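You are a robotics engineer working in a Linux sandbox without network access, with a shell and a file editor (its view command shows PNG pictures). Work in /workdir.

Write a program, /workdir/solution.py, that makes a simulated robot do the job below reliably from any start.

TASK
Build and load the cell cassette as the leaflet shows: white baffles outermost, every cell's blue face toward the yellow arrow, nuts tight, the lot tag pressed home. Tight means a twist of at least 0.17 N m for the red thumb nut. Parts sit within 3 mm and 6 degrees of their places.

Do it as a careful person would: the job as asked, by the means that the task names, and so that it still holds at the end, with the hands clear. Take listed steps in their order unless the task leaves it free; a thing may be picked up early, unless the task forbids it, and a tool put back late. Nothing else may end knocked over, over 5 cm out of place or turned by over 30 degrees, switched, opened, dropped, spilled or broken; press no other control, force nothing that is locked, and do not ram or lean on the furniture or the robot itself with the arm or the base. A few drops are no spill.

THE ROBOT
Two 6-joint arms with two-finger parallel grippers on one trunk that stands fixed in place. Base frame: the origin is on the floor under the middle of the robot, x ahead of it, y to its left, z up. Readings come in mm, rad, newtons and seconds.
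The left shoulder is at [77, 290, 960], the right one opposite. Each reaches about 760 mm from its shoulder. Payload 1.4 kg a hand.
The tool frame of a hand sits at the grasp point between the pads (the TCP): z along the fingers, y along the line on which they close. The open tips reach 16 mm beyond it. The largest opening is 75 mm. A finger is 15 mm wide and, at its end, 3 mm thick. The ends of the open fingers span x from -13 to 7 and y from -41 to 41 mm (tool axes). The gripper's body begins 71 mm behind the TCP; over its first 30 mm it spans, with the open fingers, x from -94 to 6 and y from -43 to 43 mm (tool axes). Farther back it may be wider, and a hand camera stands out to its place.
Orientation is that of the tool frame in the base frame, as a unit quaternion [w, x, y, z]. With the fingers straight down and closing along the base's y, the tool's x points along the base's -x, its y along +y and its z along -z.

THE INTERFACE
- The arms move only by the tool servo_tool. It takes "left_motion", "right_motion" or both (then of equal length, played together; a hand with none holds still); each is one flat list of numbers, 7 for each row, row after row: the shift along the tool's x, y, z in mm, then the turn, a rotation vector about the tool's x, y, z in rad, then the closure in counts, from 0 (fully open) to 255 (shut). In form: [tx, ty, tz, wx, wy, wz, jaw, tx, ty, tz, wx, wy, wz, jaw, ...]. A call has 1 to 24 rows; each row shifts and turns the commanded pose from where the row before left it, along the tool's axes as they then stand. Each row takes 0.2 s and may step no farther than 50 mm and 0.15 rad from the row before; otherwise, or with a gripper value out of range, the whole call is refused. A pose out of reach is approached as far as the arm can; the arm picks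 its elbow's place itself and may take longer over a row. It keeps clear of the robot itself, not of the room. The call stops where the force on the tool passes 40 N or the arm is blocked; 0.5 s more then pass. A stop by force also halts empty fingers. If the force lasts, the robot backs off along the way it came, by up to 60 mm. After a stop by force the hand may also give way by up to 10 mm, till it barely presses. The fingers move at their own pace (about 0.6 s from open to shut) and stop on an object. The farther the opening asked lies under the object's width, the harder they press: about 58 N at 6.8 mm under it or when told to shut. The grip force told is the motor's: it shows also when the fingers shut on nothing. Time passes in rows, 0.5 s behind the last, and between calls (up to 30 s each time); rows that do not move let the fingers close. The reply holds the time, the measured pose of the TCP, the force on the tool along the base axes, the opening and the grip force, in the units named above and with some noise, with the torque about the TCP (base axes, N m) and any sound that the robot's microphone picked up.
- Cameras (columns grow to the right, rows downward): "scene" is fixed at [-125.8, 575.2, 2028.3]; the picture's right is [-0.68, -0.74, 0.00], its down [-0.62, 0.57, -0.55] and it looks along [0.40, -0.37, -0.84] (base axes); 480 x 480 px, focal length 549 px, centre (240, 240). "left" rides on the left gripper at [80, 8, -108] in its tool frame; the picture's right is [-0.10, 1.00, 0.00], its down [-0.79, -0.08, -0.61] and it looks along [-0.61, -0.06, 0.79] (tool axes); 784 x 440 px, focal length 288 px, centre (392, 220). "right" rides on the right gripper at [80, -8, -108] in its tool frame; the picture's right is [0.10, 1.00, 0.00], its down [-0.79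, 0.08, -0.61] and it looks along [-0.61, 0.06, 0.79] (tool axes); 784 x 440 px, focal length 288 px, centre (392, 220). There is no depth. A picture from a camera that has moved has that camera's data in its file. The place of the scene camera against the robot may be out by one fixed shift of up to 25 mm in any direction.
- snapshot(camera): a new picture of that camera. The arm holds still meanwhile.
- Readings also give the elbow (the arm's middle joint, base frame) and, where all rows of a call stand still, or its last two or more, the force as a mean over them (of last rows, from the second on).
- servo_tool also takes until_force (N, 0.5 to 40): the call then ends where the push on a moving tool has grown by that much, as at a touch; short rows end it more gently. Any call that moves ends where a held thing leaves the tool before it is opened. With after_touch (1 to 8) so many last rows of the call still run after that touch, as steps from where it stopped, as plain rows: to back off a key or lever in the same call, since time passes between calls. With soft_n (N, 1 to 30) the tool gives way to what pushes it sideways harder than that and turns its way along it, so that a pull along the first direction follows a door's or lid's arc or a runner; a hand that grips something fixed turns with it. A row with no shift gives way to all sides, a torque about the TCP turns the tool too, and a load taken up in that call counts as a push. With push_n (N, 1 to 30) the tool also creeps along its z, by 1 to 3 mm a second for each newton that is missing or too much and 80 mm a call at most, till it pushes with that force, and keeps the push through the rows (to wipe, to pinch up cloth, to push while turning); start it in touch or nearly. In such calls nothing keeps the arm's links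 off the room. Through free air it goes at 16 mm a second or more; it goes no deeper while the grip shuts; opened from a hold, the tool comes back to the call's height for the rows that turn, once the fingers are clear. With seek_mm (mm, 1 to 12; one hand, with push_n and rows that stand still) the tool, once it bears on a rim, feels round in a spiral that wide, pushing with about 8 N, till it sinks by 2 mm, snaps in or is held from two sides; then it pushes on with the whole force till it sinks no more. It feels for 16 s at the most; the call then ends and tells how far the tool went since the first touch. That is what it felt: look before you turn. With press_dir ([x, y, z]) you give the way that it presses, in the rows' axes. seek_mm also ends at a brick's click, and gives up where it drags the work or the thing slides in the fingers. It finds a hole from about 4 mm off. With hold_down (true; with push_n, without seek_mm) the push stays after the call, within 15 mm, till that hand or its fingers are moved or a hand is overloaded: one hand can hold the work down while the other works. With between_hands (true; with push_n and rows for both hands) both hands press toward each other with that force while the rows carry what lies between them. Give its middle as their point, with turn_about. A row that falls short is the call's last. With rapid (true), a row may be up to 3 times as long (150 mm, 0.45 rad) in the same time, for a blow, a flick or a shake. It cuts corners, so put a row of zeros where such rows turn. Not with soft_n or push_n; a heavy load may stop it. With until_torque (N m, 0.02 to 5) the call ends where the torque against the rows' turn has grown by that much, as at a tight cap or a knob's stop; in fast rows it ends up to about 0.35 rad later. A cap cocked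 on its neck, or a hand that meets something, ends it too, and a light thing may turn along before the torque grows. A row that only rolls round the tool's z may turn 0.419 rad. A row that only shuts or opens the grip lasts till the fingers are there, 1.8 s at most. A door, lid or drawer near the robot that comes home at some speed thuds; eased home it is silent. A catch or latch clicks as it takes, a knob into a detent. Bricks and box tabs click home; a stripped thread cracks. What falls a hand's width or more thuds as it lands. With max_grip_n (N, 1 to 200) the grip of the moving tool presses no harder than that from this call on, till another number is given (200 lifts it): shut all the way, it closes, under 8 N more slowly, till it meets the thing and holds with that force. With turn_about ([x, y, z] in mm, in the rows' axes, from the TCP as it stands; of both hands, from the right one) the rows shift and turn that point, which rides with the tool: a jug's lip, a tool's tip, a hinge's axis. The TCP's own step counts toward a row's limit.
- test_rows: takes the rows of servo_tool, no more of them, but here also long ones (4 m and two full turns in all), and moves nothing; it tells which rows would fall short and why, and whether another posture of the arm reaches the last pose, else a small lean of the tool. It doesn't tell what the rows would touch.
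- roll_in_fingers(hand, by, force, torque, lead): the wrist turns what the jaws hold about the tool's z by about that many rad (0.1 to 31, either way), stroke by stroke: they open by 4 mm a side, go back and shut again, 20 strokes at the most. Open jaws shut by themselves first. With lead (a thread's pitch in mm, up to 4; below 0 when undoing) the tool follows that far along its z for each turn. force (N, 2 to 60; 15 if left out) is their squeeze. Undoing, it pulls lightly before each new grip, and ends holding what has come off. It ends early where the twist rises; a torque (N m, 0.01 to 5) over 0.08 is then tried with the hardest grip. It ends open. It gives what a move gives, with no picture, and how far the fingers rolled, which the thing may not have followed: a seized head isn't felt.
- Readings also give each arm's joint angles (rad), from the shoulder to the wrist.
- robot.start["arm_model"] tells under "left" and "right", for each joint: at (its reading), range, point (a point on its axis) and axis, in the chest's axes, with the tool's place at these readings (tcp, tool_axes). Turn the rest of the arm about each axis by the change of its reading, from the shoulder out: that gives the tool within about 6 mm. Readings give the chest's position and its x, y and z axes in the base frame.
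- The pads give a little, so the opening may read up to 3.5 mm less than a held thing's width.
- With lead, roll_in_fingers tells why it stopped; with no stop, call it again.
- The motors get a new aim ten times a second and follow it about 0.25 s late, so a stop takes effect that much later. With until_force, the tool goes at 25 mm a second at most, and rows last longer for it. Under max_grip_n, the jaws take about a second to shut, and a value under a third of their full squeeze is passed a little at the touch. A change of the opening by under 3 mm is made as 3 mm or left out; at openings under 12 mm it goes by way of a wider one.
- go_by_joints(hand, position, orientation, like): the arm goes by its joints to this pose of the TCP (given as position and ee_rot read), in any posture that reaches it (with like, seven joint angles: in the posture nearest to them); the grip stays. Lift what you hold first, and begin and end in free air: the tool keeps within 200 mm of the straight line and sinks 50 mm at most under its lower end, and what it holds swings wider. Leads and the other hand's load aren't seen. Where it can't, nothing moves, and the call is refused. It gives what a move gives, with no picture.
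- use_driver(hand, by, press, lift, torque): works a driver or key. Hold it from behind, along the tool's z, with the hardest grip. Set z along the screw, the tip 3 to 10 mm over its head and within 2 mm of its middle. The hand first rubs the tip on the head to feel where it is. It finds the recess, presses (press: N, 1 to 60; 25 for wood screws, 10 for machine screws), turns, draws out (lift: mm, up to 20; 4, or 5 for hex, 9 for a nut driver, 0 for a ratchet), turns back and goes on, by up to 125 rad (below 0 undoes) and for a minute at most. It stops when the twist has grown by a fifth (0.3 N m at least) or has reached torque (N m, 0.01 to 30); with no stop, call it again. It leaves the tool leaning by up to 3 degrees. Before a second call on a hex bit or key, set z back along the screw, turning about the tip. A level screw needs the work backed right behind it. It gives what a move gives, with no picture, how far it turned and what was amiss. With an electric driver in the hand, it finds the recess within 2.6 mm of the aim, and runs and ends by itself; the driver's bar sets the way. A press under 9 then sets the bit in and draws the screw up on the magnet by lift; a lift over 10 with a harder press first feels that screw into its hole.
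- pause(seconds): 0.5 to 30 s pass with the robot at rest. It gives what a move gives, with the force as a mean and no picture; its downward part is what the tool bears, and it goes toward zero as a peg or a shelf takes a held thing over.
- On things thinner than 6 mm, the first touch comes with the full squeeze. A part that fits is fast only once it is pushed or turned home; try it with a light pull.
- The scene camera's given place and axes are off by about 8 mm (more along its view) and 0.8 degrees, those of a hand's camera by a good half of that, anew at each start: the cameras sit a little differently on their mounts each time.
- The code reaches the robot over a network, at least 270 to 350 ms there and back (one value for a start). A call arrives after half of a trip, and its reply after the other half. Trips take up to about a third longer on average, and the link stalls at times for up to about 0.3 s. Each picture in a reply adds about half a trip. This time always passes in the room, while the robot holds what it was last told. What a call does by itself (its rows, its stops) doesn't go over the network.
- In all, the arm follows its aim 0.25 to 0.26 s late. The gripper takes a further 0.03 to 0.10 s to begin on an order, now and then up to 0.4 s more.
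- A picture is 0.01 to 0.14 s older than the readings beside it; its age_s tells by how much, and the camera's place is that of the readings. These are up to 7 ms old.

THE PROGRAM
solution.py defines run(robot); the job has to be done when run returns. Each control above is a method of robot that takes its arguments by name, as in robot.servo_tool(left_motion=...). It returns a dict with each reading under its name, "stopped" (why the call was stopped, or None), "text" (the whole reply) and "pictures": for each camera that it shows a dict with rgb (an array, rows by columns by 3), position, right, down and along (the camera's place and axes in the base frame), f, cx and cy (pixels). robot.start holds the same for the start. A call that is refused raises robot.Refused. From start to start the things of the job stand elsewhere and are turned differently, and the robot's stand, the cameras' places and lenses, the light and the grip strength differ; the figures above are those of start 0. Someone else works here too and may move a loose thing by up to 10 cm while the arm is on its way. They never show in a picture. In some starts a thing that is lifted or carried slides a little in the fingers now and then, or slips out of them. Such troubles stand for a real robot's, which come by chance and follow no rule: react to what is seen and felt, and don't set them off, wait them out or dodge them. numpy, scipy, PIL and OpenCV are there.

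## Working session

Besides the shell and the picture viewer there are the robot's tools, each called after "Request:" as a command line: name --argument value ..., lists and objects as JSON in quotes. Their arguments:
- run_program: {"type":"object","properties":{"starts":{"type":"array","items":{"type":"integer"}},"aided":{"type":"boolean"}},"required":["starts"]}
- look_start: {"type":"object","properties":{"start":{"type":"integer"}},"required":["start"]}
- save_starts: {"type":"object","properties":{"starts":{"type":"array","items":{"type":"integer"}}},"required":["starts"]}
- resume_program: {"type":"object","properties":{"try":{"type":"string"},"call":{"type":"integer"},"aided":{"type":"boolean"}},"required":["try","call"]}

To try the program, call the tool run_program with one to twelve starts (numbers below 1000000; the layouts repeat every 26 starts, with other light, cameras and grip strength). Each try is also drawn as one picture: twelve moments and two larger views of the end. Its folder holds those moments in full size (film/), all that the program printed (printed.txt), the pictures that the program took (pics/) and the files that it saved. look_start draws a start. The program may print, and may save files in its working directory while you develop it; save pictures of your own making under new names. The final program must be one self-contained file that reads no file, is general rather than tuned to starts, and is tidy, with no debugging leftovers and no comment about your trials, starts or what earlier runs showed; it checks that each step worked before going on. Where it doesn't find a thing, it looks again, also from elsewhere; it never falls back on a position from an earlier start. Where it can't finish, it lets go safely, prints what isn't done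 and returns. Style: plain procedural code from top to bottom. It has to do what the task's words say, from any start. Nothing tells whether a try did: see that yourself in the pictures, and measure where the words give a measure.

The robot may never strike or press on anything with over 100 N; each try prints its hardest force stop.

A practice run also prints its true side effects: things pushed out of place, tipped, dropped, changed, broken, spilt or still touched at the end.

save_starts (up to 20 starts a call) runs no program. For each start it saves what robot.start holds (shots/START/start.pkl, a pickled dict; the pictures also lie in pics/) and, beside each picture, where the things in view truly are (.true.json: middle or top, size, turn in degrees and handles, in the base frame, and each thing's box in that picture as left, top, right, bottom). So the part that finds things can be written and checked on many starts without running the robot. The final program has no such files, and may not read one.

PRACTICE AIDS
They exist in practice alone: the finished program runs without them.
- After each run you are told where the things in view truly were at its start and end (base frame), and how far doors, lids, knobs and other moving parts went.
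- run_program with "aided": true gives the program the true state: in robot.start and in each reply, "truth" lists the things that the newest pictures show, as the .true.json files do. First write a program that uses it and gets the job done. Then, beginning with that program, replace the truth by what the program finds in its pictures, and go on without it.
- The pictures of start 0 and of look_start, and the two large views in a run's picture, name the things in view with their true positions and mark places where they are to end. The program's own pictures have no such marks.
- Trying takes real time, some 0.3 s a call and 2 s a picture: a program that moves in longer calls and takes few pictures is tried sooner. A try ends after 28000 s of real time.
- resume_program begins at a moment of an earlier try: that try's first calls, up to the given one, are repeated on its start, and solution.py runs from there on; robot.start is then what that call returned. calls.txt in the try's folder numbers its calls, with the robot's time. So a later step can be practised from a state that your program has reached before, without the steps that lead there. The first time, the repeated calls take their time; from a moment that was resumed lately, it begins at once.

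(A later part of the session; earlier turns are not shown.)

View /workdir/v/m.png

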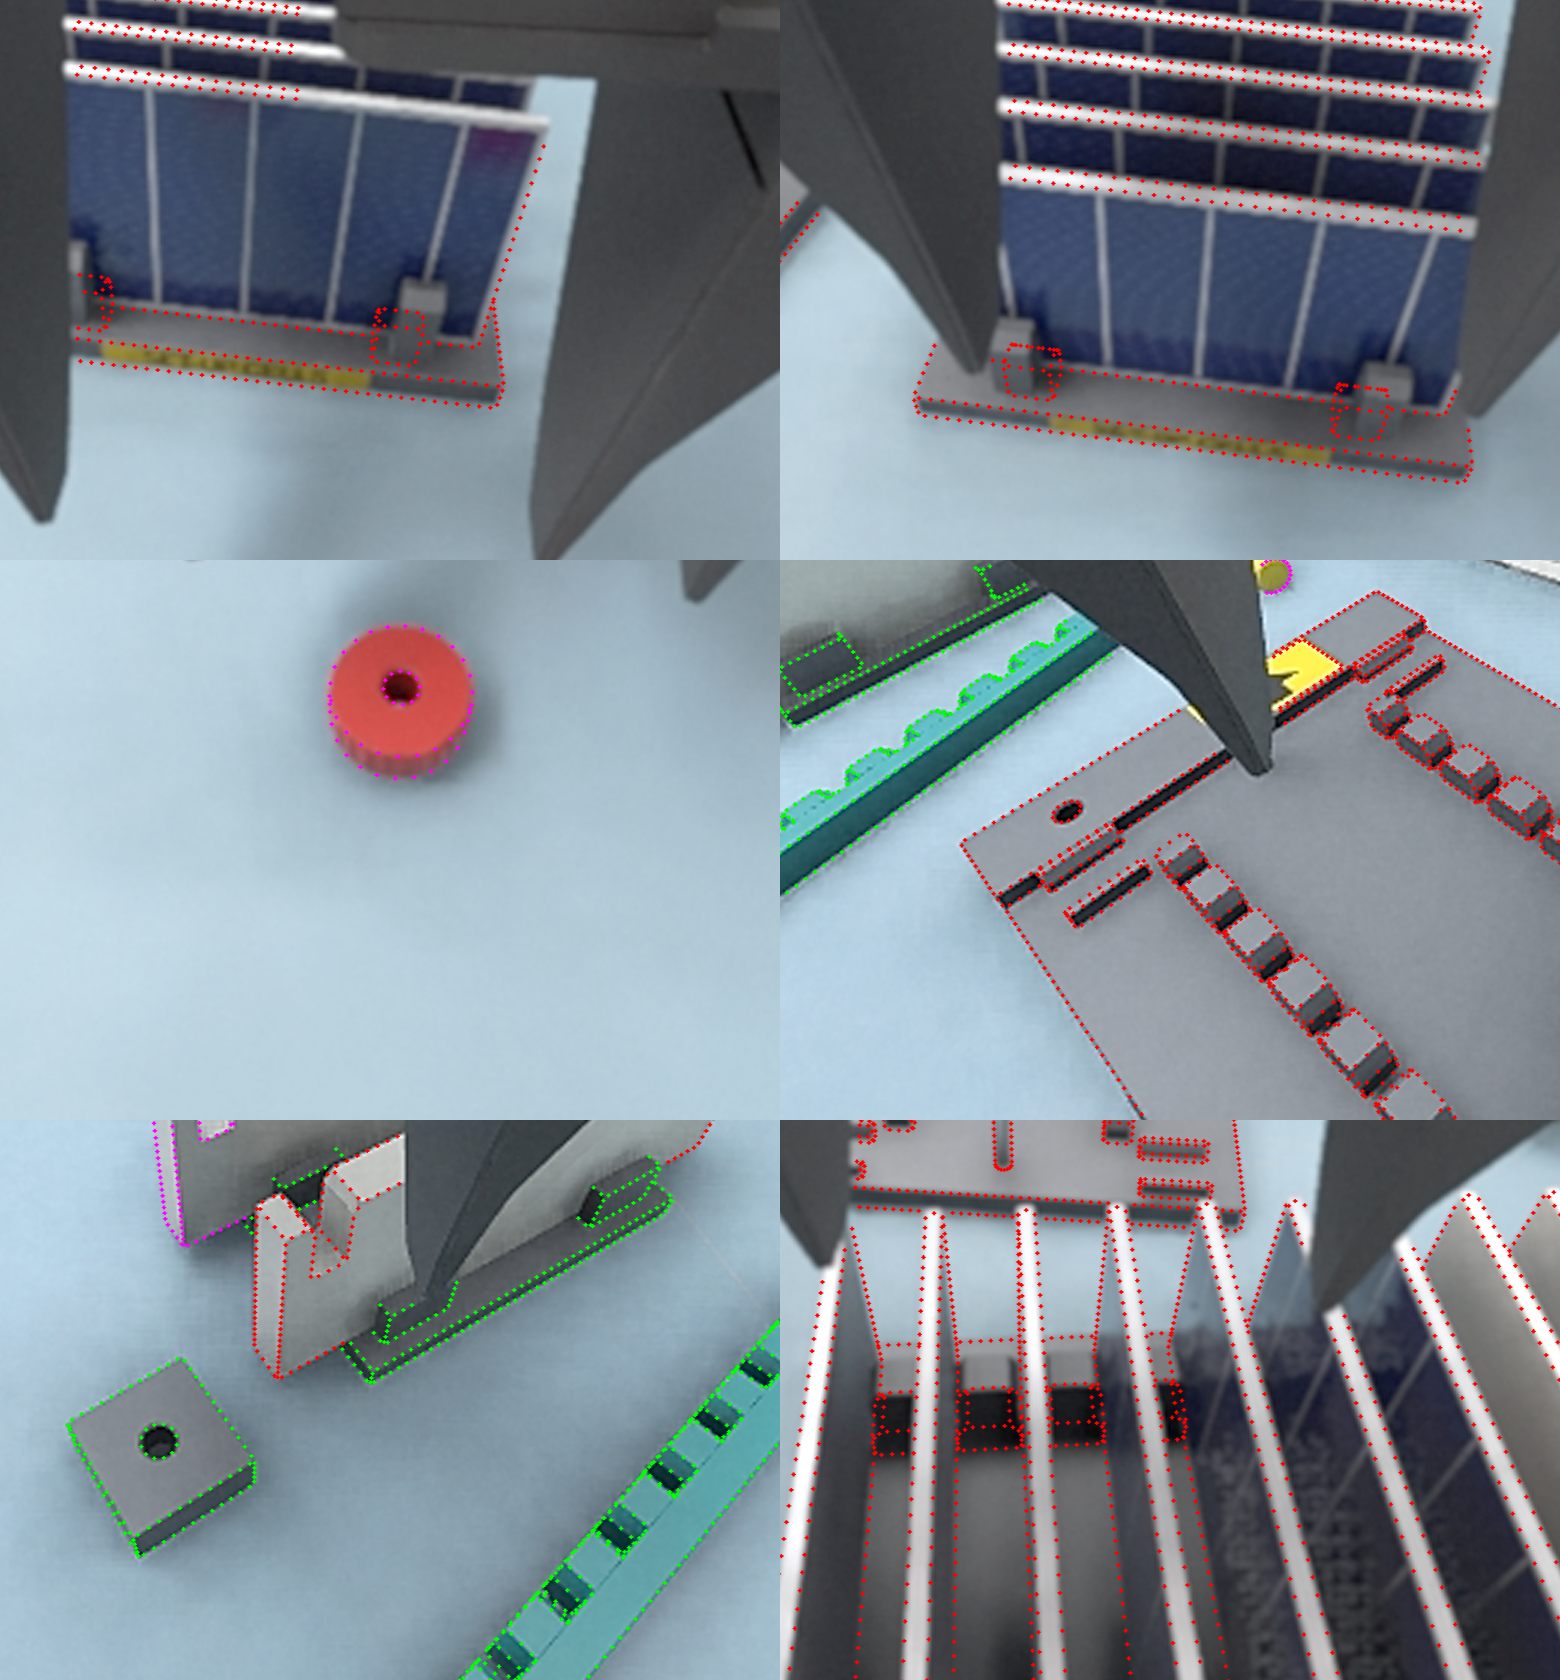

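```bash
cd /workdir && ls -la . src dev exp && cat src/10_math.py
```

```text
.:
total 152600
drwxr-xr-x 10 agent agent     4096 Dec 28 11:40 .
drwxr-xr-x 22 root  root      4096 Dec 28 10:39 ..
-rw-r--r--  1 agent agent      480 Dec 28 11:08 crop.py
drwxr-xr-x  2 agent agent     4096 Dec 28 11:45 dev
drwxr-xr-x  2 agent agent     4096 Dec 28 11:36 exp
-rw-r--r--  1 agent agent     4094 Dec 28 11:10 fitgeo.py
-rw-r--r--  1 agent agent 83250905 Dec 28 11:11 g1.pkl
-rw-r--r--  1 agent agent 72888833 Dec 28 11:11 g2.pkl
-rw-r--r--  1 agent agent     5023 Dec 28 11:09 geo.py
-rw-r--r--  1 agent agent     1484 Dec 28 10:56 kin.py
-rw-r--r--  1 agent agent     1068 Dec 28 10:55 kin0.py
-rw-r--r--  1 agent agent     1916 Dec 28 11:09 mdl.py
-rw-r--r--  1 agent agent      693 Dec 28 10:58 mont.py
drwxr-xr-x  2 agent agent     4096 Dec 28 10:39 pics
drwxr-xr-x 23 agent agent     4096 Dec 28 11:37 runs
drwxr-xr-x 28 agent agent     4096 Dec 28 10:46 shots
-rw-r--r--  1 agent agent     4386 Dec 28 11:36 solution.py
drwxr-xr-x  2 agent agent     4096 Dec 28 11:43 src
drwxr-xr-x  3 agent agent     4096 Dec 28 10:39 start0
-rw-r--r--  1 agent agent      572 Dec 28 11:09 t1.py
-rw-r--r--  1 agent agent      713 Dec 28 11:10 t2.py
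-rw-r--r--  1 agent agent      979 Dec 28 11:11 t3.py
-rw-r--r--  1 agent agent     1669 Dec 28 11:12 t4.py
-rw-r--r--  1 agent agent     1274 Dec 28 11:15 t5.py
-rw-r--r--  1 agent agent     1186 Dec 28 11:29 t6.py
-rw-r--r--  1 agent agent     1362 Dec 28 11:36 t7.py
-rw-r--r--  1 agent agent     1044 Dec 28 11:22 top.py
drwxr-xr-x  2 agent agent     4096 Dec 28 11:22 v

dev:
total 136504
drwxr-xr-x  2 agent agent      4096 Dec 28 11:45 .
drwxr-xr-x 10 agent agent      4096 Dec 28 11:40 ..
-rw-r--r--  1 agent agent      2264 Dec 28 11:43 bun.py
-rw-r--r--  1 agent agent      4576 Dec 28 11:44 dims.py
-rw-r--r--  1 agent agent      2350 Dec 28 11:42 fing.py
-rw-r--r--  1 agent agent       900 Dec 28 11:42 lib.py
-rw-r--r--  1 agent agent      1363 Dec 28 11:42 p1.pkl
-rw-r--r--  1 agent agent      2533 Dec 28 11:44 p2.pkl
-rw-r--r--  1 agent agent      2560 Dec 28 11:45 p3.pkl
-rw-r--r--  1 agent agent      3942 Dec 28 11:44 par.py
-rw-r--r--  1 agent agent 139727837 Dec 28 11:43 v7.pkl

exp:
total 32
drwxr-xr-x  2 agent agent 4096 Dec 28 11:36 .
drwxr-xr-x 10 agent agent 4096 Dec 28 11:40 ..
-rw-r--r--  1 agent agent 3309 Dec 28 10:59 base.py
-rw-r--r--  1 agent agent  761 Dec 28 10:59 e1.py
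-rw-r--r--  1 agent agent 2171 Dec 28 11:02 e2.py
-rw-r--r--  1 agent agent 1310 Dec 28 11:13 e3.py
-rw-r--r--  1 agent agent 1375 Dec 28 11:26 e4.py
-rw-r--r--  1 agent agent 1077 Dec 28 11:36 e5.py

src:
total 36
drwxr-xr-x  2 agent agent  4096 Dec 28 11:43 .
drwxr-xr-x 10 agent agent  4096 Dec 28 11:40 ..
-rw-r--r--  1 agent agent  4616 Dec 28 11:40 10_math.py
-rw-r--r--  1 agent agent  3786 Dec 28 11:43 20_shapes.py
-rw-r--r--  1 agent agent  3707 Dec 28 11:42 30_belief.py
-rw-r--r--  1 agent agent 11972 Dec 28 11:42 40_vision.py
"""Builds and loads the cell cassette.

Every part has a small model made of convex solids. The hand cameras fit these models to the edges
and colours in their pictures, and one Kalman filter keeps the poses of the parts together with the
errors of the arms and of the camera mounts. Lengths are in mm, angles in rad unless they say
otherwise, and a pose is a 4 x 4 matrix.
"""
import itertools
import math

import cv2
import numpy as np
from scipy.spatial import ConvexHull
from scipy.spatial.transform import Rotation

HANDS = ("left", "right")
SIDE = {"left": 1, "right": -1}
OTHER = {"left": "right", "right": "left"}
TABLE = 740.0
DEG = math.pi / 180
X, Y, Z = 0, 1, 2
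rng = np.random.default_rng(0)


# ---------------------------------------------------------------- poses

def frame(rot, at):
    m = np.eye(4)
    m[:3, :3], m[:3, 3] = rot, at
    return m


def shift(x=0.0, y=0.0, z=0.0):
    m = np.eye(4)
    m[:3, 3] = x, y, z
    return m


def turn(axis, angle):
    i, j = (axis + 1) % 3, (axis + 2) % 3
    m = np.eye(4)
    m[i, i] = m[j, j] = math.cos(angle)
    m[j, i] = math.sin(angle)
    m[i, j] = -m[j, i]
    return m


def on_table(x, y, yaw):
    return shift(x, y, TABLE) @ turn(Z, yaw)


def inverse(m):
    return frame(m[:3, :3].T, -m[:3, :3].T @ m[:3, 3])


def carry(m, points):
    return np.asarray(points, float) @ m[:3, :3].T + m[:3, 3]


def twist(v):
    """The pose that shifts by v[:3] and turns by the rotation vector v[3:]."""
    return frame(cv2.Rodrigues(np.array(v[3:], float))[0], v[:3])


def untwist(m):
    return np.r_[m[:3, 3], Rotation.from_matrix(m[:3, :3]).as_rotvec()]


def adjoint(m):
    """Carries a small twist from the frame m into the frame in which m is given."""
    a = np.zeros((6, 6))
    a[:3, :3] = a[3:, 3:] = m[:3, :3]
    a[:3, 3:] = np.cross(m[:3, 3], m[:3, :3].T).T
    return a


def heading(m):
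    return math.atan2(m[1, 0], m[0, 0])


def wrap(angle):
    return (angle + math.pi) % (2 * math.pi) - math.pi


def norm(v, axis=-1):
    return np.linalg.norm(v, axis=axis)


def spread(mm, degrees):
    """Standard deviations of a twist, from one or three shifts and one or three turns."""
    return np.r_[np.broadcast_to(mm, 3), np.broadcast_to(degrees, 3) * DEG]


DOWN = turn(Y, math.pi)


def tool_at(x, y, z, azimuth=0.0, lean=0.0):
    """A tool pose whose fingers lean from straight down toward the azimuth, away from the camera."""
    return shift(x, y, z) @ turn(Z, azimuth) @ turn(Y, -lean) @ DOWN


# ---------------------------------------------------------------- kinematics

UPPER_ARM, FOREARM, FOREARM_BEND = 264.0, math.hypot(245, 60), math.atan2(60, 245)
LOWEST = np.array([-2.0, -1.3, 0.42, -1.38, 0.2, -1.92])
HIGHEST = np.array([2.4, 1.9, 2.8, 1.40, 2.94, 1.92])


def forward(hand, q):
    """The pose of the TCP as the robot reckons it from the six joints."""
    s = SIDE[hand]
    return (shift(60, 300 * s, 960) @ turn(Z, -s * q[0]) @ shift(20) @ turn(Y, q[1]) @ shift(z=UPPER_ARM)
            @ turn(Y, q[2] - math.pi / 2) @ shift(245, 0, 60) @ turn(Y, q[3] - math.pi / 2) @ shift(z=-74)
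            @ turn(X, s * (q[4] - math.pi / 2)) @ turn(Z, s * q[5]) @ DOWN @ shift(44, 0, 166.3))


def backward(hand, tool):
    """The joints for a pose of the TCP. Beyond reach the elbow comes out below its straight angle."""
    s = SIDE[hand]
    tx, tz = tool[:3, 0], tool[:3, 2]
    wx, wy, wz = tool[:3, 3] - 44 * tx - 166.3 * tz - (60, 300 * s, 960)
    azimuth = math.atan2(wy, wx)
    ca, sa = math.cos(azimuth), math.sin(azimuth)
    side = math.asin(max(-1.0, min(1.0, ca * tz[1] - sa * tz[0])))
    pitch = math.atan2(-ca * tz[0] - sa * tz[1], -tz[2])
    cp, sp = math.cos(pitch), math.sin(pitch)
    out, up = math.hypot(wx, wy) + 74 * sp - 20, wz + 74 * cp
    cosine = (out ** 2 + up ** 2 - UPPER_ARM ** 2 - FOREARM ** 2) / (2 * UPPER_ARM * FOREARM)
    bend = math.acos(max(-1.0, min(1.0, cosine)))
    shoulder = math.atan2(out, up) - math.atan2(FOREARM * math.sin(bend), UPPER_ARM + FOREARM * math.cos(bend))
    elbow = bend + FOREARM_BEND - max(0.0, cosine - 1)
    level = np.array([-cp * ca, -cp * sa, sp])
    across = tx[0] * (tz[1] * level[2] - tz[2] * level[1]) + tx[1] * (tz[2] * level[0] - tz[0] * level[2]) \
        + tx[2] * (tz[0] * level[1] - tz[1] * level[0])
    roll = math.atan2(across, tx @ level)
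    return np.array([-s * azimuth, shoulder, elbow, pitch + math.pi - shoulder - elbow,
                     math.pi / 2 + s * side, -s * roll])


def leeway(q):
    """How far the joints stay inside their working range."""
    return min((q - LOWEST).min(), (HIGHEST - q).min())
```

```bash
cd /workdir && cat src/20_shapes.py src/30_belief.py
```

```text
# ---------------------------------------------------------------- models

COLOURS = ("dark", "white", "teal", "red", "yellow", "blue")


def box(x0, x1, y0, y1, z0, z1):
    return list(itertools.product((x0, x1), (y0, y1), (z0, z1)))


def tooth(x0, x1, y0, y1, z0, z1, cut0, cut1, rise):
    """A box whose top edges at both x ends are chamfered."""
    return box(x0, x1, y0, y1, z0, z1 - rise) + [(x, y, z1) for x in (x0 + cut0, x1 - cut1) for y in (y0, y1)]


def across(points):
    return [(y, x, z) for x, y, z in points]


def circle(x, y, z, radius, n=24):
    return [(x + radius * math.cos(a), y + radius * math.sin(a), z) for a in np.arange(n) * 2 * math.pi / n]


def teeth(end, y0, y1, z0, z1):
    """A row of teeth that leaves nine slots."""
    return [tooth(max(22 * k + 2.5, -end), min(22 * k + 19.5, end), y0, y1, z0, z1,
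                  3 * (k > -5), 3 * (k < 4), 4) for k in range(-5, 5)]


def inside(planes, points, margin=1e-6):
    return (points @ planes[:, :3].T + planes[:, 3] < margin).all(1)


def model(solids, marks=(), step=4.0, sharp=0.85):
    """Prepares a model from convex solids and drawn outlines, each given as (points, colour).

    A colour may be a dict by face normal. The edges are sampled; each sample has a point 2 mm inside
    both of its faces, where the picture should show that face's colour.
    """
    hulls = [ConvexHull(np.array(points, float)) for points, _ in solids]
    planes = [np.unique(hull.equations.round(7), axis=0) for hull in hulls]
    lines = []
    for hull, (_, colour) in zip(hulls, solids):
        for i, j in np.ndindex(hull.neighbors.shape):
            other = hull.neighbors[i, j]
            normals = hull.equations[[i, other], :3]
            if other > i and normals[0] @ normals[1] < 0.99999:
                a, b = hull.points[np.delete(hull.simplices[i], j)]
                inward = np.cross(normals, b - a) / norm(b - a)
                inward *= -np.sign((inward * normals[::-1]).sum(1))[:, None]
                paint = [colour.get(tuple(n.round().astype(int))) if isinstance(colour, dict) else colour
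                         for n in normals]
                lines.append((a, b, normals, inward, paint, False))
    for points, colour in marks:
        points = np.array(points, float)
        for a, b in zip(points, np.roll(points, -1, 0)):
            inward = np.cross((0, 0, 1), b - a) / norm(b - a)
            lines.append((a, b, np.eye(3)[[2, 2]], np.array([inward, inward]), [colour, None], True))
    rows = []
    for a, b, normals, inward, paint, drawn in lines:
        n = max(1, round(norm(b - a) / step))
        paint = [COLOURS.index(c) if c else -1 for c in paint]
        rows += [(a + (b - a) * (k + 0.5) / n, (b - a) / n, normals, inward, paint, drawn) for k in range(n)]
    at, along, normals, inward, paint, drawn = (np.array(column) for column in zip(*rows))
    ring = [at + 0.2 * (math.cos(a) * normals[:, 0] + math.sin(a) * inward[:, 0])
            for a in np.arange(24) * math.pi / 12 + 0.01]
    buried = sum(np.any([inside(p, r) for p in planes], 0).astype(int) for r in ring)
    smooth = ~drawn & ((normals[:, 0] * normals[:, 1]).sum(1) > sharp)
    keep = drawn | (buried < 12) | (~smooth & (buried > 12) & (buried < 23))
    probes = at[:, None] + 2 * inward
    covered = np.any([inside(p, (probes + 0.2 * normals).reshape(-1, 3)) for p in planes], 0)
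    paint[covered.reshape(-1, 2)] = -1
    corners = np.concatenate([hull.points for hull in hulls])
    return {"at": at[keep], "along": along[keep], "normals": normals[keep], "probes": probes[keep],
            "paint": paint[keep], "smooth": smooth[keep], "planes": planes,
            "solids": [hull.points[hull.vertices] for hull in hulls], "low": corners.min(0), "high": corners.max(0)}


# ---------------------------------------------------------------- what is known, and how well

parent, local, shape, place_in_state = {}, {}, {}, {}
arm_error = {hand: np.zeros(15) for hand in HANDS}
joints, seen_from, table_colour = {}, {}, {}
state = {"cov": np.zeros((0, 0))}
ARM_SPREAD = np.r_[np.full(6, 3.5 * DEG), np.full(3, 2 * DEG), spread(10, 0.7)]
ARM_MISFIT = spread(1.0, 0.2)


def true_tool(hand, q, error=None):
    """Where the TCP is at these joint readings, given joint offsets, sag and the trunk's place."""
    e = arm_error[hand] if error is None else error
    upper, fore = math.sin(q[1]) - 0.5, math.sin(q[1] + q[2] - FOREARM_BEND) - 0.9
    bent = q + e[:6] + (0, e[6] * upper + e[7] * fore, e[8] * fore, 0, 0, 0)
    return shift(60, 0, 960) @ twist(e[9:]) @ shift(-60, 0, -960) @ forward(hand, bent)


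def set_joints(hand, q):
    joints[hand] = q
    local[hand + " arm"] = true_tool(hand, q)


def world(name):
    return local[name] if parent[name] is None else world(parent[name]) @ local[name]


def lineage(name):
    return [] if name is None else [name] + lineage(parent[name])


def family(name):
    """The things that are modelled and ride on this one, itself included."""
    return [n for n in shape if name in lineage(n)]


def put(name, holder, pose, sigma=0.0, about=None):
    """Sets a thing's pose in its holder's frame and forgets what was known of it."""
    if name not in place_in_state:
        size, n = (15 if name.endswith(" arm") else 6), len(state["cov"])
        place_in_state[name] = slice(n, n + size)
        state["cov"] = np.pad(state["cov"], (0, size))
    parent[name], local[name] = holder, pose
    state["cov"][place_in_state[name], :] = state["cov"][:, place_in_state[name]] = 0
    loosen(name, sigma, about)


def loosen(name, sigma, about=None):
    """Adds uncertainty to a thing, along its own axes or those of a frame given in the world."""
    part = place_in_state[name]
    added = np.eye(part.stop - part.start) * np.square(sigma)
    if about is not None:
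        a = adjoint(inverse(world(name)) @ about)
        added = a @ added @ a.T
    state["cov"][part, part] += added


def loosen_on_table(name, mm, degrees):
    loosen(name, spread((mm, mm, 0.1), (0.03, 0.03, degrees)), shift(*world(name)[:3, 3]))


def remember():
    return dict(local), dict(arm_error), state["cov"].copy()


def restore(memory):
    local.update(memory[0])
    arm_error.update(memory[1])
    state["cov"] = memory[2].copy()


def nudge(step):
    for name, part in place_in_state.items():
        if name.endswith(" arm"):
            hand = name.split()[0]
            arm_error[hand] = arm_error[hand] + step[part]
            set_joints(hand, joints[hand])
        elif step[part].any():
            local[name] = local[name] @ twist(step[part])


def arm_jacobian(hand):
    back = inverse(local[hand + " arm"])
    columns = []
    for e in np.eye(15) * 1e-5:
        d = back @ true_tool(hand, joints[hand], arm_error[hand] + e)
        columns.append(np.r_[d[:3, 3], d[2, 1], d[0, 2], d[1, 0]] / 1e-5)
    return np.array(columns).T


def sensitivity(name, eye, arms):
    """How each number of the state moves a thing against a camera, as a twist in the thing's frame."""
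    a, back = np.zeros((6, len(state["cov"]))), inverse(world(name))
    for sign, leaf in ((1, name), (-1, eye)):
        for node in lineage(leaf):
            block = sign * adjoint(back @ world(node))
            a[:, place_in_state[node]] += block @ arms[node] if node in arms else block
    return a


def set_opening(hand, width):
    for k, name in ((1, " finger a"), (-1, " finger b")):
        local[hand + name] = shift(y=k * SIDE[hand] * width / 2)
```

```bash
cd /workdir && cat src/40_vision.py dev/lib.py
```

```text
# ---------------------------------------------------------------- pictures

def camera_pose(picture):
    u, _, v = np.linalg.svd(np.array([picture["right"], picture["down"], picture["along"]]).T)
    return frame(u @ v, picture["position"])


def nominal_mount(hand):
    s = SIDE[hand]
    return camera_pose({"right": [-0.099 * s, 0.9951, 0.0003 * s], "down": [-0.787, -0.0781 * s, -0.612],
                        "along": [-0.6089, -0.0608 * s, 0.7909], "position": [80, 8 * s, -108]})


def distances(mask):
    return cv2.distanceTransform((~mask).astype(np.uint8), cv2.DIST_L2, 3)


def colour_masks(view):
    """Sorts the pixels by their colour against that of the table."""
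    c = np.log((view["image"] + 8) / (table_colour[view["hand"]] + 8))
    light, warm, green = c.mean(2), c[..., 0] - c[..., 2], c[..., 1] - (c[..., 0] + c[..., 2]) / 2
    neutral = (warm > 0.1) & (warm < 0.75) & (abs(green) < 0.2)
    return [(light < -0.75) | (neutral & (light < -0.15)), neutral & (light > -0.05), (green > 0.2) & (warm < 0.1),
            (warm > 0.8) & (green < -0.2), (warm > 0.9) & (green > 0.2), (light < -0.5) & (warm < 0.05) & (green < -0.05)]


def make_view(hand, picture, width):
    """Takes in a picture: the distance of each pixel to edges of eight directions and to each colour."""
    image = cv2.GaussianBlur(picture["rgb"].astype(np.float32), (0, 0), 0.7)
    grey = image.mean(2)
    floor = 0.35 * np.percentile(grey, 85)
    scale = (1 / (cv2.blur(grey, (5, 5)) + floor))[..., None] / 4
    gx, gy = cv2.Sobel(image, cv2.CV_32F, 1, 0) * scale, cv2.Sobel(image, cv2.CV_32F, 0, 1) * scale
    faint = max(0.03, 3 * float(np.median(np.sqrt((gx ** 2 + gy ** 2).sum(2)))))
    edges = cv2.Canny((gx * 4000).astype(np.int16), (gy * 4000).astype(np.int16),
                      2400 * faint, 4000 * faint, L2gradient=True) > 0
    angle = np.arctan2(2 * (gx * gy).sum(2), (gx ** 2 - gy ** 2).sum(2))[edges]
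    maps = []
    for k in range(8):
        alike = edges.copy()
        alike[edges] = abs(wrap(angle - k * math.pi / 4)) < 0.75
        maps.append(distances(alike))
    view = {"hand": hand, "image": image, "floor": floor, "faint": faint, "width": width, "f": picture["f"],
            "centre": np.array([picture["cx"], picture["cy"]]) - 0.5,
            "joints": backward(hand, camera_pose(picture) @ inverse(nominal_mount(hand)))}
    table_colour.setdefault(hand, np.float32([0.85, 1.03, 1.15]) * floor / 0.35)
    view["maps"] = np.array(maps + [distances(mask) for mask in colour_masks(view)])
    return view


def stand_at(view):
    """Puts the arm where it took the picture. Its unmodelled error fades as the posture changes."""
    hand = view["hand"]
    kept = math.exp(-norm(view["joints"] - seen_from.get(hand, 9)) / 0.6)
    part = place_in_state[hand]
    state["cov"][part, :] *= kept
    state["cov"][:, part] *= kept
    local[hand] = twist(untwist(local[hand]) * kept)
    loosen(hand, ARM_MISFIT * math.sqrt(1.02 - kept ** 2))
    seen_from[hand] = view["joints"]
    set_joints(hand, view["joints"])
    set_opening(hand, view["width"])


def project(view, points):
    return points[..., :2] / np.maximum(points[..., 2:], 5) * view["f"] + view["centre"]


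def tangents(points, along):
    t = along[..., :2] * points[..., 2:] - points[..., :2] * along[..., 2:]
    return t / (norm(t)[..., None] + 1e-9)


def in_picture(view, uv, border=4):
    height, width = view["image"].shape[:2]
    return (uv[..., 0] > border) & (uv[..., 0] < width - border - 1) & (uv[..., 1] > border) \
        & (uv[..., 1] < height - border - 1)


def behind(body, points, eye, margin):
    """Which points a model hides from the eye, all in the model's frame."""
    hidden = np.zeros(len(points), bool)
    with np.errstate(divide="ignore", invalid="ignore"):
        ends = (np.array([body["low"] - 2, body["high"] + 2])[:, None] - points) / (eye - points)
        near = np.flatnonzero(np.maximum(ends.min(0).max(1), 0) < np.minimum(ends.max(0).min(1), 1))
        points = points[near]
        for planes in body["planes"] if len(near) else ():
            rate = planes[:, :3] @ (eye - points).T
            t = (margin - planes[:, 3:] - planes[:, :3] @ points.T) / rate
            hidden[near] |= np.where(rate < 0, t, 0).max(0).clip(0) < np.where(rate >= 0, t, 1).min(0).clip(None, 1)
    return hidden


def visible(view, name):
    """The edge samples of a thing that the camera should see, and the colour probes beside them."""
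    m, pose, camera = shape[name], world(name), world(view["hand"] + " eye")
    seen = inverse(camera) @ pose
    rays = inverse(seen)[:3, 3] - m["at"]
    facing = (m["normals"] * rays[:, None]).sum(2) / norm(rays)[:, None]
    points = carry(seen, m["at"])
    k = np.flatnonzero(np.where(m["smooth"], facing.prod(1) < 0, facing.max(1) > 0) & (points[:, 2] > 15)
                       & in_picture(view, project(view, points)))
    for other in shape:
        if len(k) and OTHER[view["hand"]] not in lineage(other):
            back = inverse(world(other))
            k = k[~behind(shape[other], carry(back @ pose, m["at"][k]), (back @ camera)[:3, 3],
                          -0.05 if other == name else 0.7)]
    shown = (m["paint"][k] >= 0) & (facing[k] > 0.2)
    return {"at": m["at"][k], "along": m["along"][k], "probes": m["probes"][k][shown], "paint": m["paint"][k][shown]}


def closeness(view, sample, rots, ats, blur, ignored=None):
    """For many poses in the camera's frame: how near the samples fall to fitting edges and colours."""
    rots = rots.transpose(0, 2, 1).astype(np.float32)
    points = sample["at"].astype(np.float32) @ rots + ats[:, None].astype(np.float32)
    t = tangents(points, sample["along"].astype(np.float32) @ rots)
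    direction = np.round(np.arctan2(t[..., 0], -t[..., 1]) * 8 / math.pi).astype(int) % 8
    probes = sample["probes"].astype(np.float32) @ rots + ats[:, None].astype(np.float32)
    scores = []
    for where, layer in ((points, direction), (probes, 8 + sample["paint"])):
        if where.shape[1]:
            uv = project(view, where).round().astype(int)
            usable = in_picture(view, uv, 0)
            u, v = uv[..., 0] * usable, uv[..., 1] * usable
            if ignored is not None:
                usable &= ~ignored[v, u]
            scores.append(np.where(usable, 1 / (1 + (view["maps"][layer, v, u] / blur) ** 2), 0.3).mean(1))
    return np.mean(scores, 0)


def thinned(sample, count):
    edge = rng.permutation(len(sample["at"]))[:count]
    probe = rng.permutation(len(sample["paint"]))[:count // 2]
    return {key: values[edge if key in ("at", "along") else probe] for key, values in sample.items()}


def gathered(root, samples):
    """The samples of several things in the frame of one."""
    parts = []
    for name, s in samples.items():
        m = inverse(world(root)) @ world(name)
        parts.append((carry(m, s["at"]), s["along"] @ m[:3, :3].T, carry(m, s["probes"]), s["paint"]))
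    return dict(zip(("at", "along", "probes", "paint"), map(np.concatenate, zip(*parts))))


def search(view, sample, seen, cov):
    """The twist within the uncertainty cov that lays the samples best onto the picture."""
    values, vectors = np.linalg.eigh(cov)
    root = vectors * np.sqrt(values.clip(0))
    sample = thinned(sample, 240)
    start = project(view, carry(seen, sample["at"]))
    reach = math.sqrt(sum(np.median(norm(project(view, carry(seen @ twist(c), sample["at"])) - start)) ** 2
                          for c in root.T))
    count = int(min(1200, 100 + 50 * reach))
    best, size = np.zeros((1, 6)), 1.2
    while size * reach > 0.7:
        draws = np.r_[best, best[rng.integers(len(best), size=count)] + size * rng.normal(size=(count, 6))]
        steps = draws @ root.T
        score = closeness(view, sample, seen[:3, :3] @ Rotation.from_rotvec(steps[:, 3:]).as_matrix(),
                          carry(seen, steps[:, :3]), max(1.5, 0.3 * size * reach)) - 0.003 * (draws ** 2).sum(1)
        best = draws[np.argsort(-score)[:count // 16]]
        size *= 0.65
    return root @ best[0]


def edge_offsets(view, uv, t, reach):
    """Looks across each projected edge for the nearest good step in the picture: offset and strength."""
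    n = np.c_[-t[:, 1], t[:, 0]]
    s = np.arange(-2 * reach - 1.5, 2 * reach + 1.6, 0.5)
    strip = 0
    for aside in (-1.2, 0, 1.2):
        at = ((uv + aside * t)[:, None] + s[:, None] * n[:, None]).astype(np.float32)
        strip = strip + cv2.remap(view["image"], at, None, cv2.INTER_LINEAR, borderMode=cv2.BORDER_REPLICATE) / 3
    rise = norm(strip[:, 4:] - strip[:, :-4])
    strength = rise[:, 1:-1] / (strip[:, 3:-3].mean(2) + view["floor"]) / view["faint"]
    peak = (rise[:, 1:-1] > rise[:, :-2]) & (rise[:, 1:-1] >= rise[:, 2:]) & (strength > 0.8)
    merit = peak * np.sqrt(strength) * np.exp(-0.5 * (s[3:-3] / reach) ** 2)
    i, j = np.arange(len(uv)), merit.argmax(1)
    a, b, c = rise[i, j], rise[i, j + 1], rise[i, j + 2]
    return s[j + 3] + 0.25 * (a - c) / np.minimum(a - 2 * b + c, -1e-6), strength[i, j] * peak[i, j]


def evidence(view, sample, seen, reach):
    """What the edges say about a thing's pose: information matrix, pull, and how well they agree."""
    points, along = carry(seen, sample["at"]), sample["along"] @ seen[:3, :3].T
    uv, t = project(view, points), tangents(points, along)
    length = norm(project(view, points + along) - uv)
    offset, strength = edge_offsets(view, uv, t, reach)
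    n = np.c_[-t[:, 1], t[:, 0]]
    pull = np.c_[n, -(n * points[:, :2]).sum(1) / points[:, 2]] * view["f"] / points[:, 2:] @ seen[:3, :3]
    jac = np.c_[pull, np.cross(sample["at"], pull)]
    weight = np.minimum(length / 12, 1) * np.minimum(strength / 3, 1) / (1 + (offset / (0.6 * reach)) ** 2) ** 2 / 0.3
    agree = length @ ((strength > 0) & (abs(offset) < 1.1)) / length.sum()
    return jac.T @ (jac * weight[:, None]), jac.T @ (weight * offset), agree, length.sum()


def fit(view, names):
    """Fits things that move together, the first leading, and updates the state.

    Returns for each: the share of its edges that are met, that of its colours, and its edges' length.
    """
    hand = view["hand"]
    eye = hand + " eye"
    result = {name: (0.0, 0.0, 0.0) for name in names}
    arms = {h + " arm": arm_jacobian(h) for h in HANDS}
    samples = {name: visible(view, name) for name in names}
    sample = gathered(names[0], samples)
    if len(sample["at"]) < 8:
        return result
    cov = state["cov"]
    a = sensitivity(names[0], eye, arms)
    doubt = a @ cov @ a.T + np.diag(spread(0.05, 0.01) ** 2)
    moved = cov @ a.T @ np.linalg.solve(doubt, search(view, sample, inverse(world(eye)) @ world(names[0]), doubt))
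    nudge(moved)
    for i, reach in enumerate((3.0, 2.2, 1.6, 1.2, 1.2)):
        if i in (0, 3):
            samples = {name: s for name in names for s in [visible(view, name)] if len(s["at"]) > 3}
            slopes = {name: sensitivity(name, eye, arms) for name in samples}
        info, pull = np.zeros_like(cov), np.zeros(len(cov))
        for name, s in samples.items():
            seen = inverse(world(eye)) @ world(name)
            h, g, agree, length = evidence(view, s, seen, reach)
            info += slopes[name].T @ h @ slopes[name]
            pull += slopes[name].T @ g
            uv = project(view, carry(seen, s["probes"])).round().astype(int)
            k = in_picture(view, uv, 0)
            coloured = (view["maps"][8 + s["paint"][k], uv[k, 1], uv[k, 0]] < 1.2).mean() if k.sum() > 3 else agree
            result[name] = (agree, coloured, length)
        used = np.flatnonzero(info.any(0))
        info = info[np.ix_(used, used)]
        gain = cov[:, used] @ np.linalg.inv(np.eye(len(used)) + info @ cov[np.ix_(used, used)])
        step = gain @ (pull[used] + info @ moved[used]) - moved
        nudge(step)
        moved += step
    cov = cov - gain @ info @ cov[used]
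    state["cov"] = (cov + cov.T) / 2
    return result
import pickle,sys,time,glob,json,os
for _f in sorted(glob.glob('/workdir/src/[1-4]*.py')): exec(compile(open(_f).read(),_f,'exec'))
np.set_printoptions(precision=2,suppress=True,linewidth=170)
def overlay(view,rgb,names,scale=2):
    im=cv2.resize(rgb,None,fx=scale,fy=scale,interpolation=cv2.INTER_CUBIC); im=(255*(im/max(1,np.percentile(rgb,99.5))).clip(0,1)**.7).astype(np.uint8)
    for i,n in enumerate(names):
        uv=project(view,carry(inverse(world(view['hand']+' eye'))@world(n),visible(view,n)['at']))
        for u,v in uv: cv2.circle(im,(int(((u+.5)*scale-.5)*16),int(((v+.5)*scale-.5)*16)),int(8*scale),[(255,0,0),(0,255,0),(255,0,255)][i%3],-1,cv2.LINE_AA,4)
    return im[::-1,::-1].copy()
def sheet(ims,out,cols=1):
    ims=list(ims)
    while len(ims)%cols: ims.append(ims[0]*0)
    cv2.imwrite(out,np.vstack([np.hstack(ims[i:i+cols]) for i in range(0,len(ims),cols)])[...,::-1])
```

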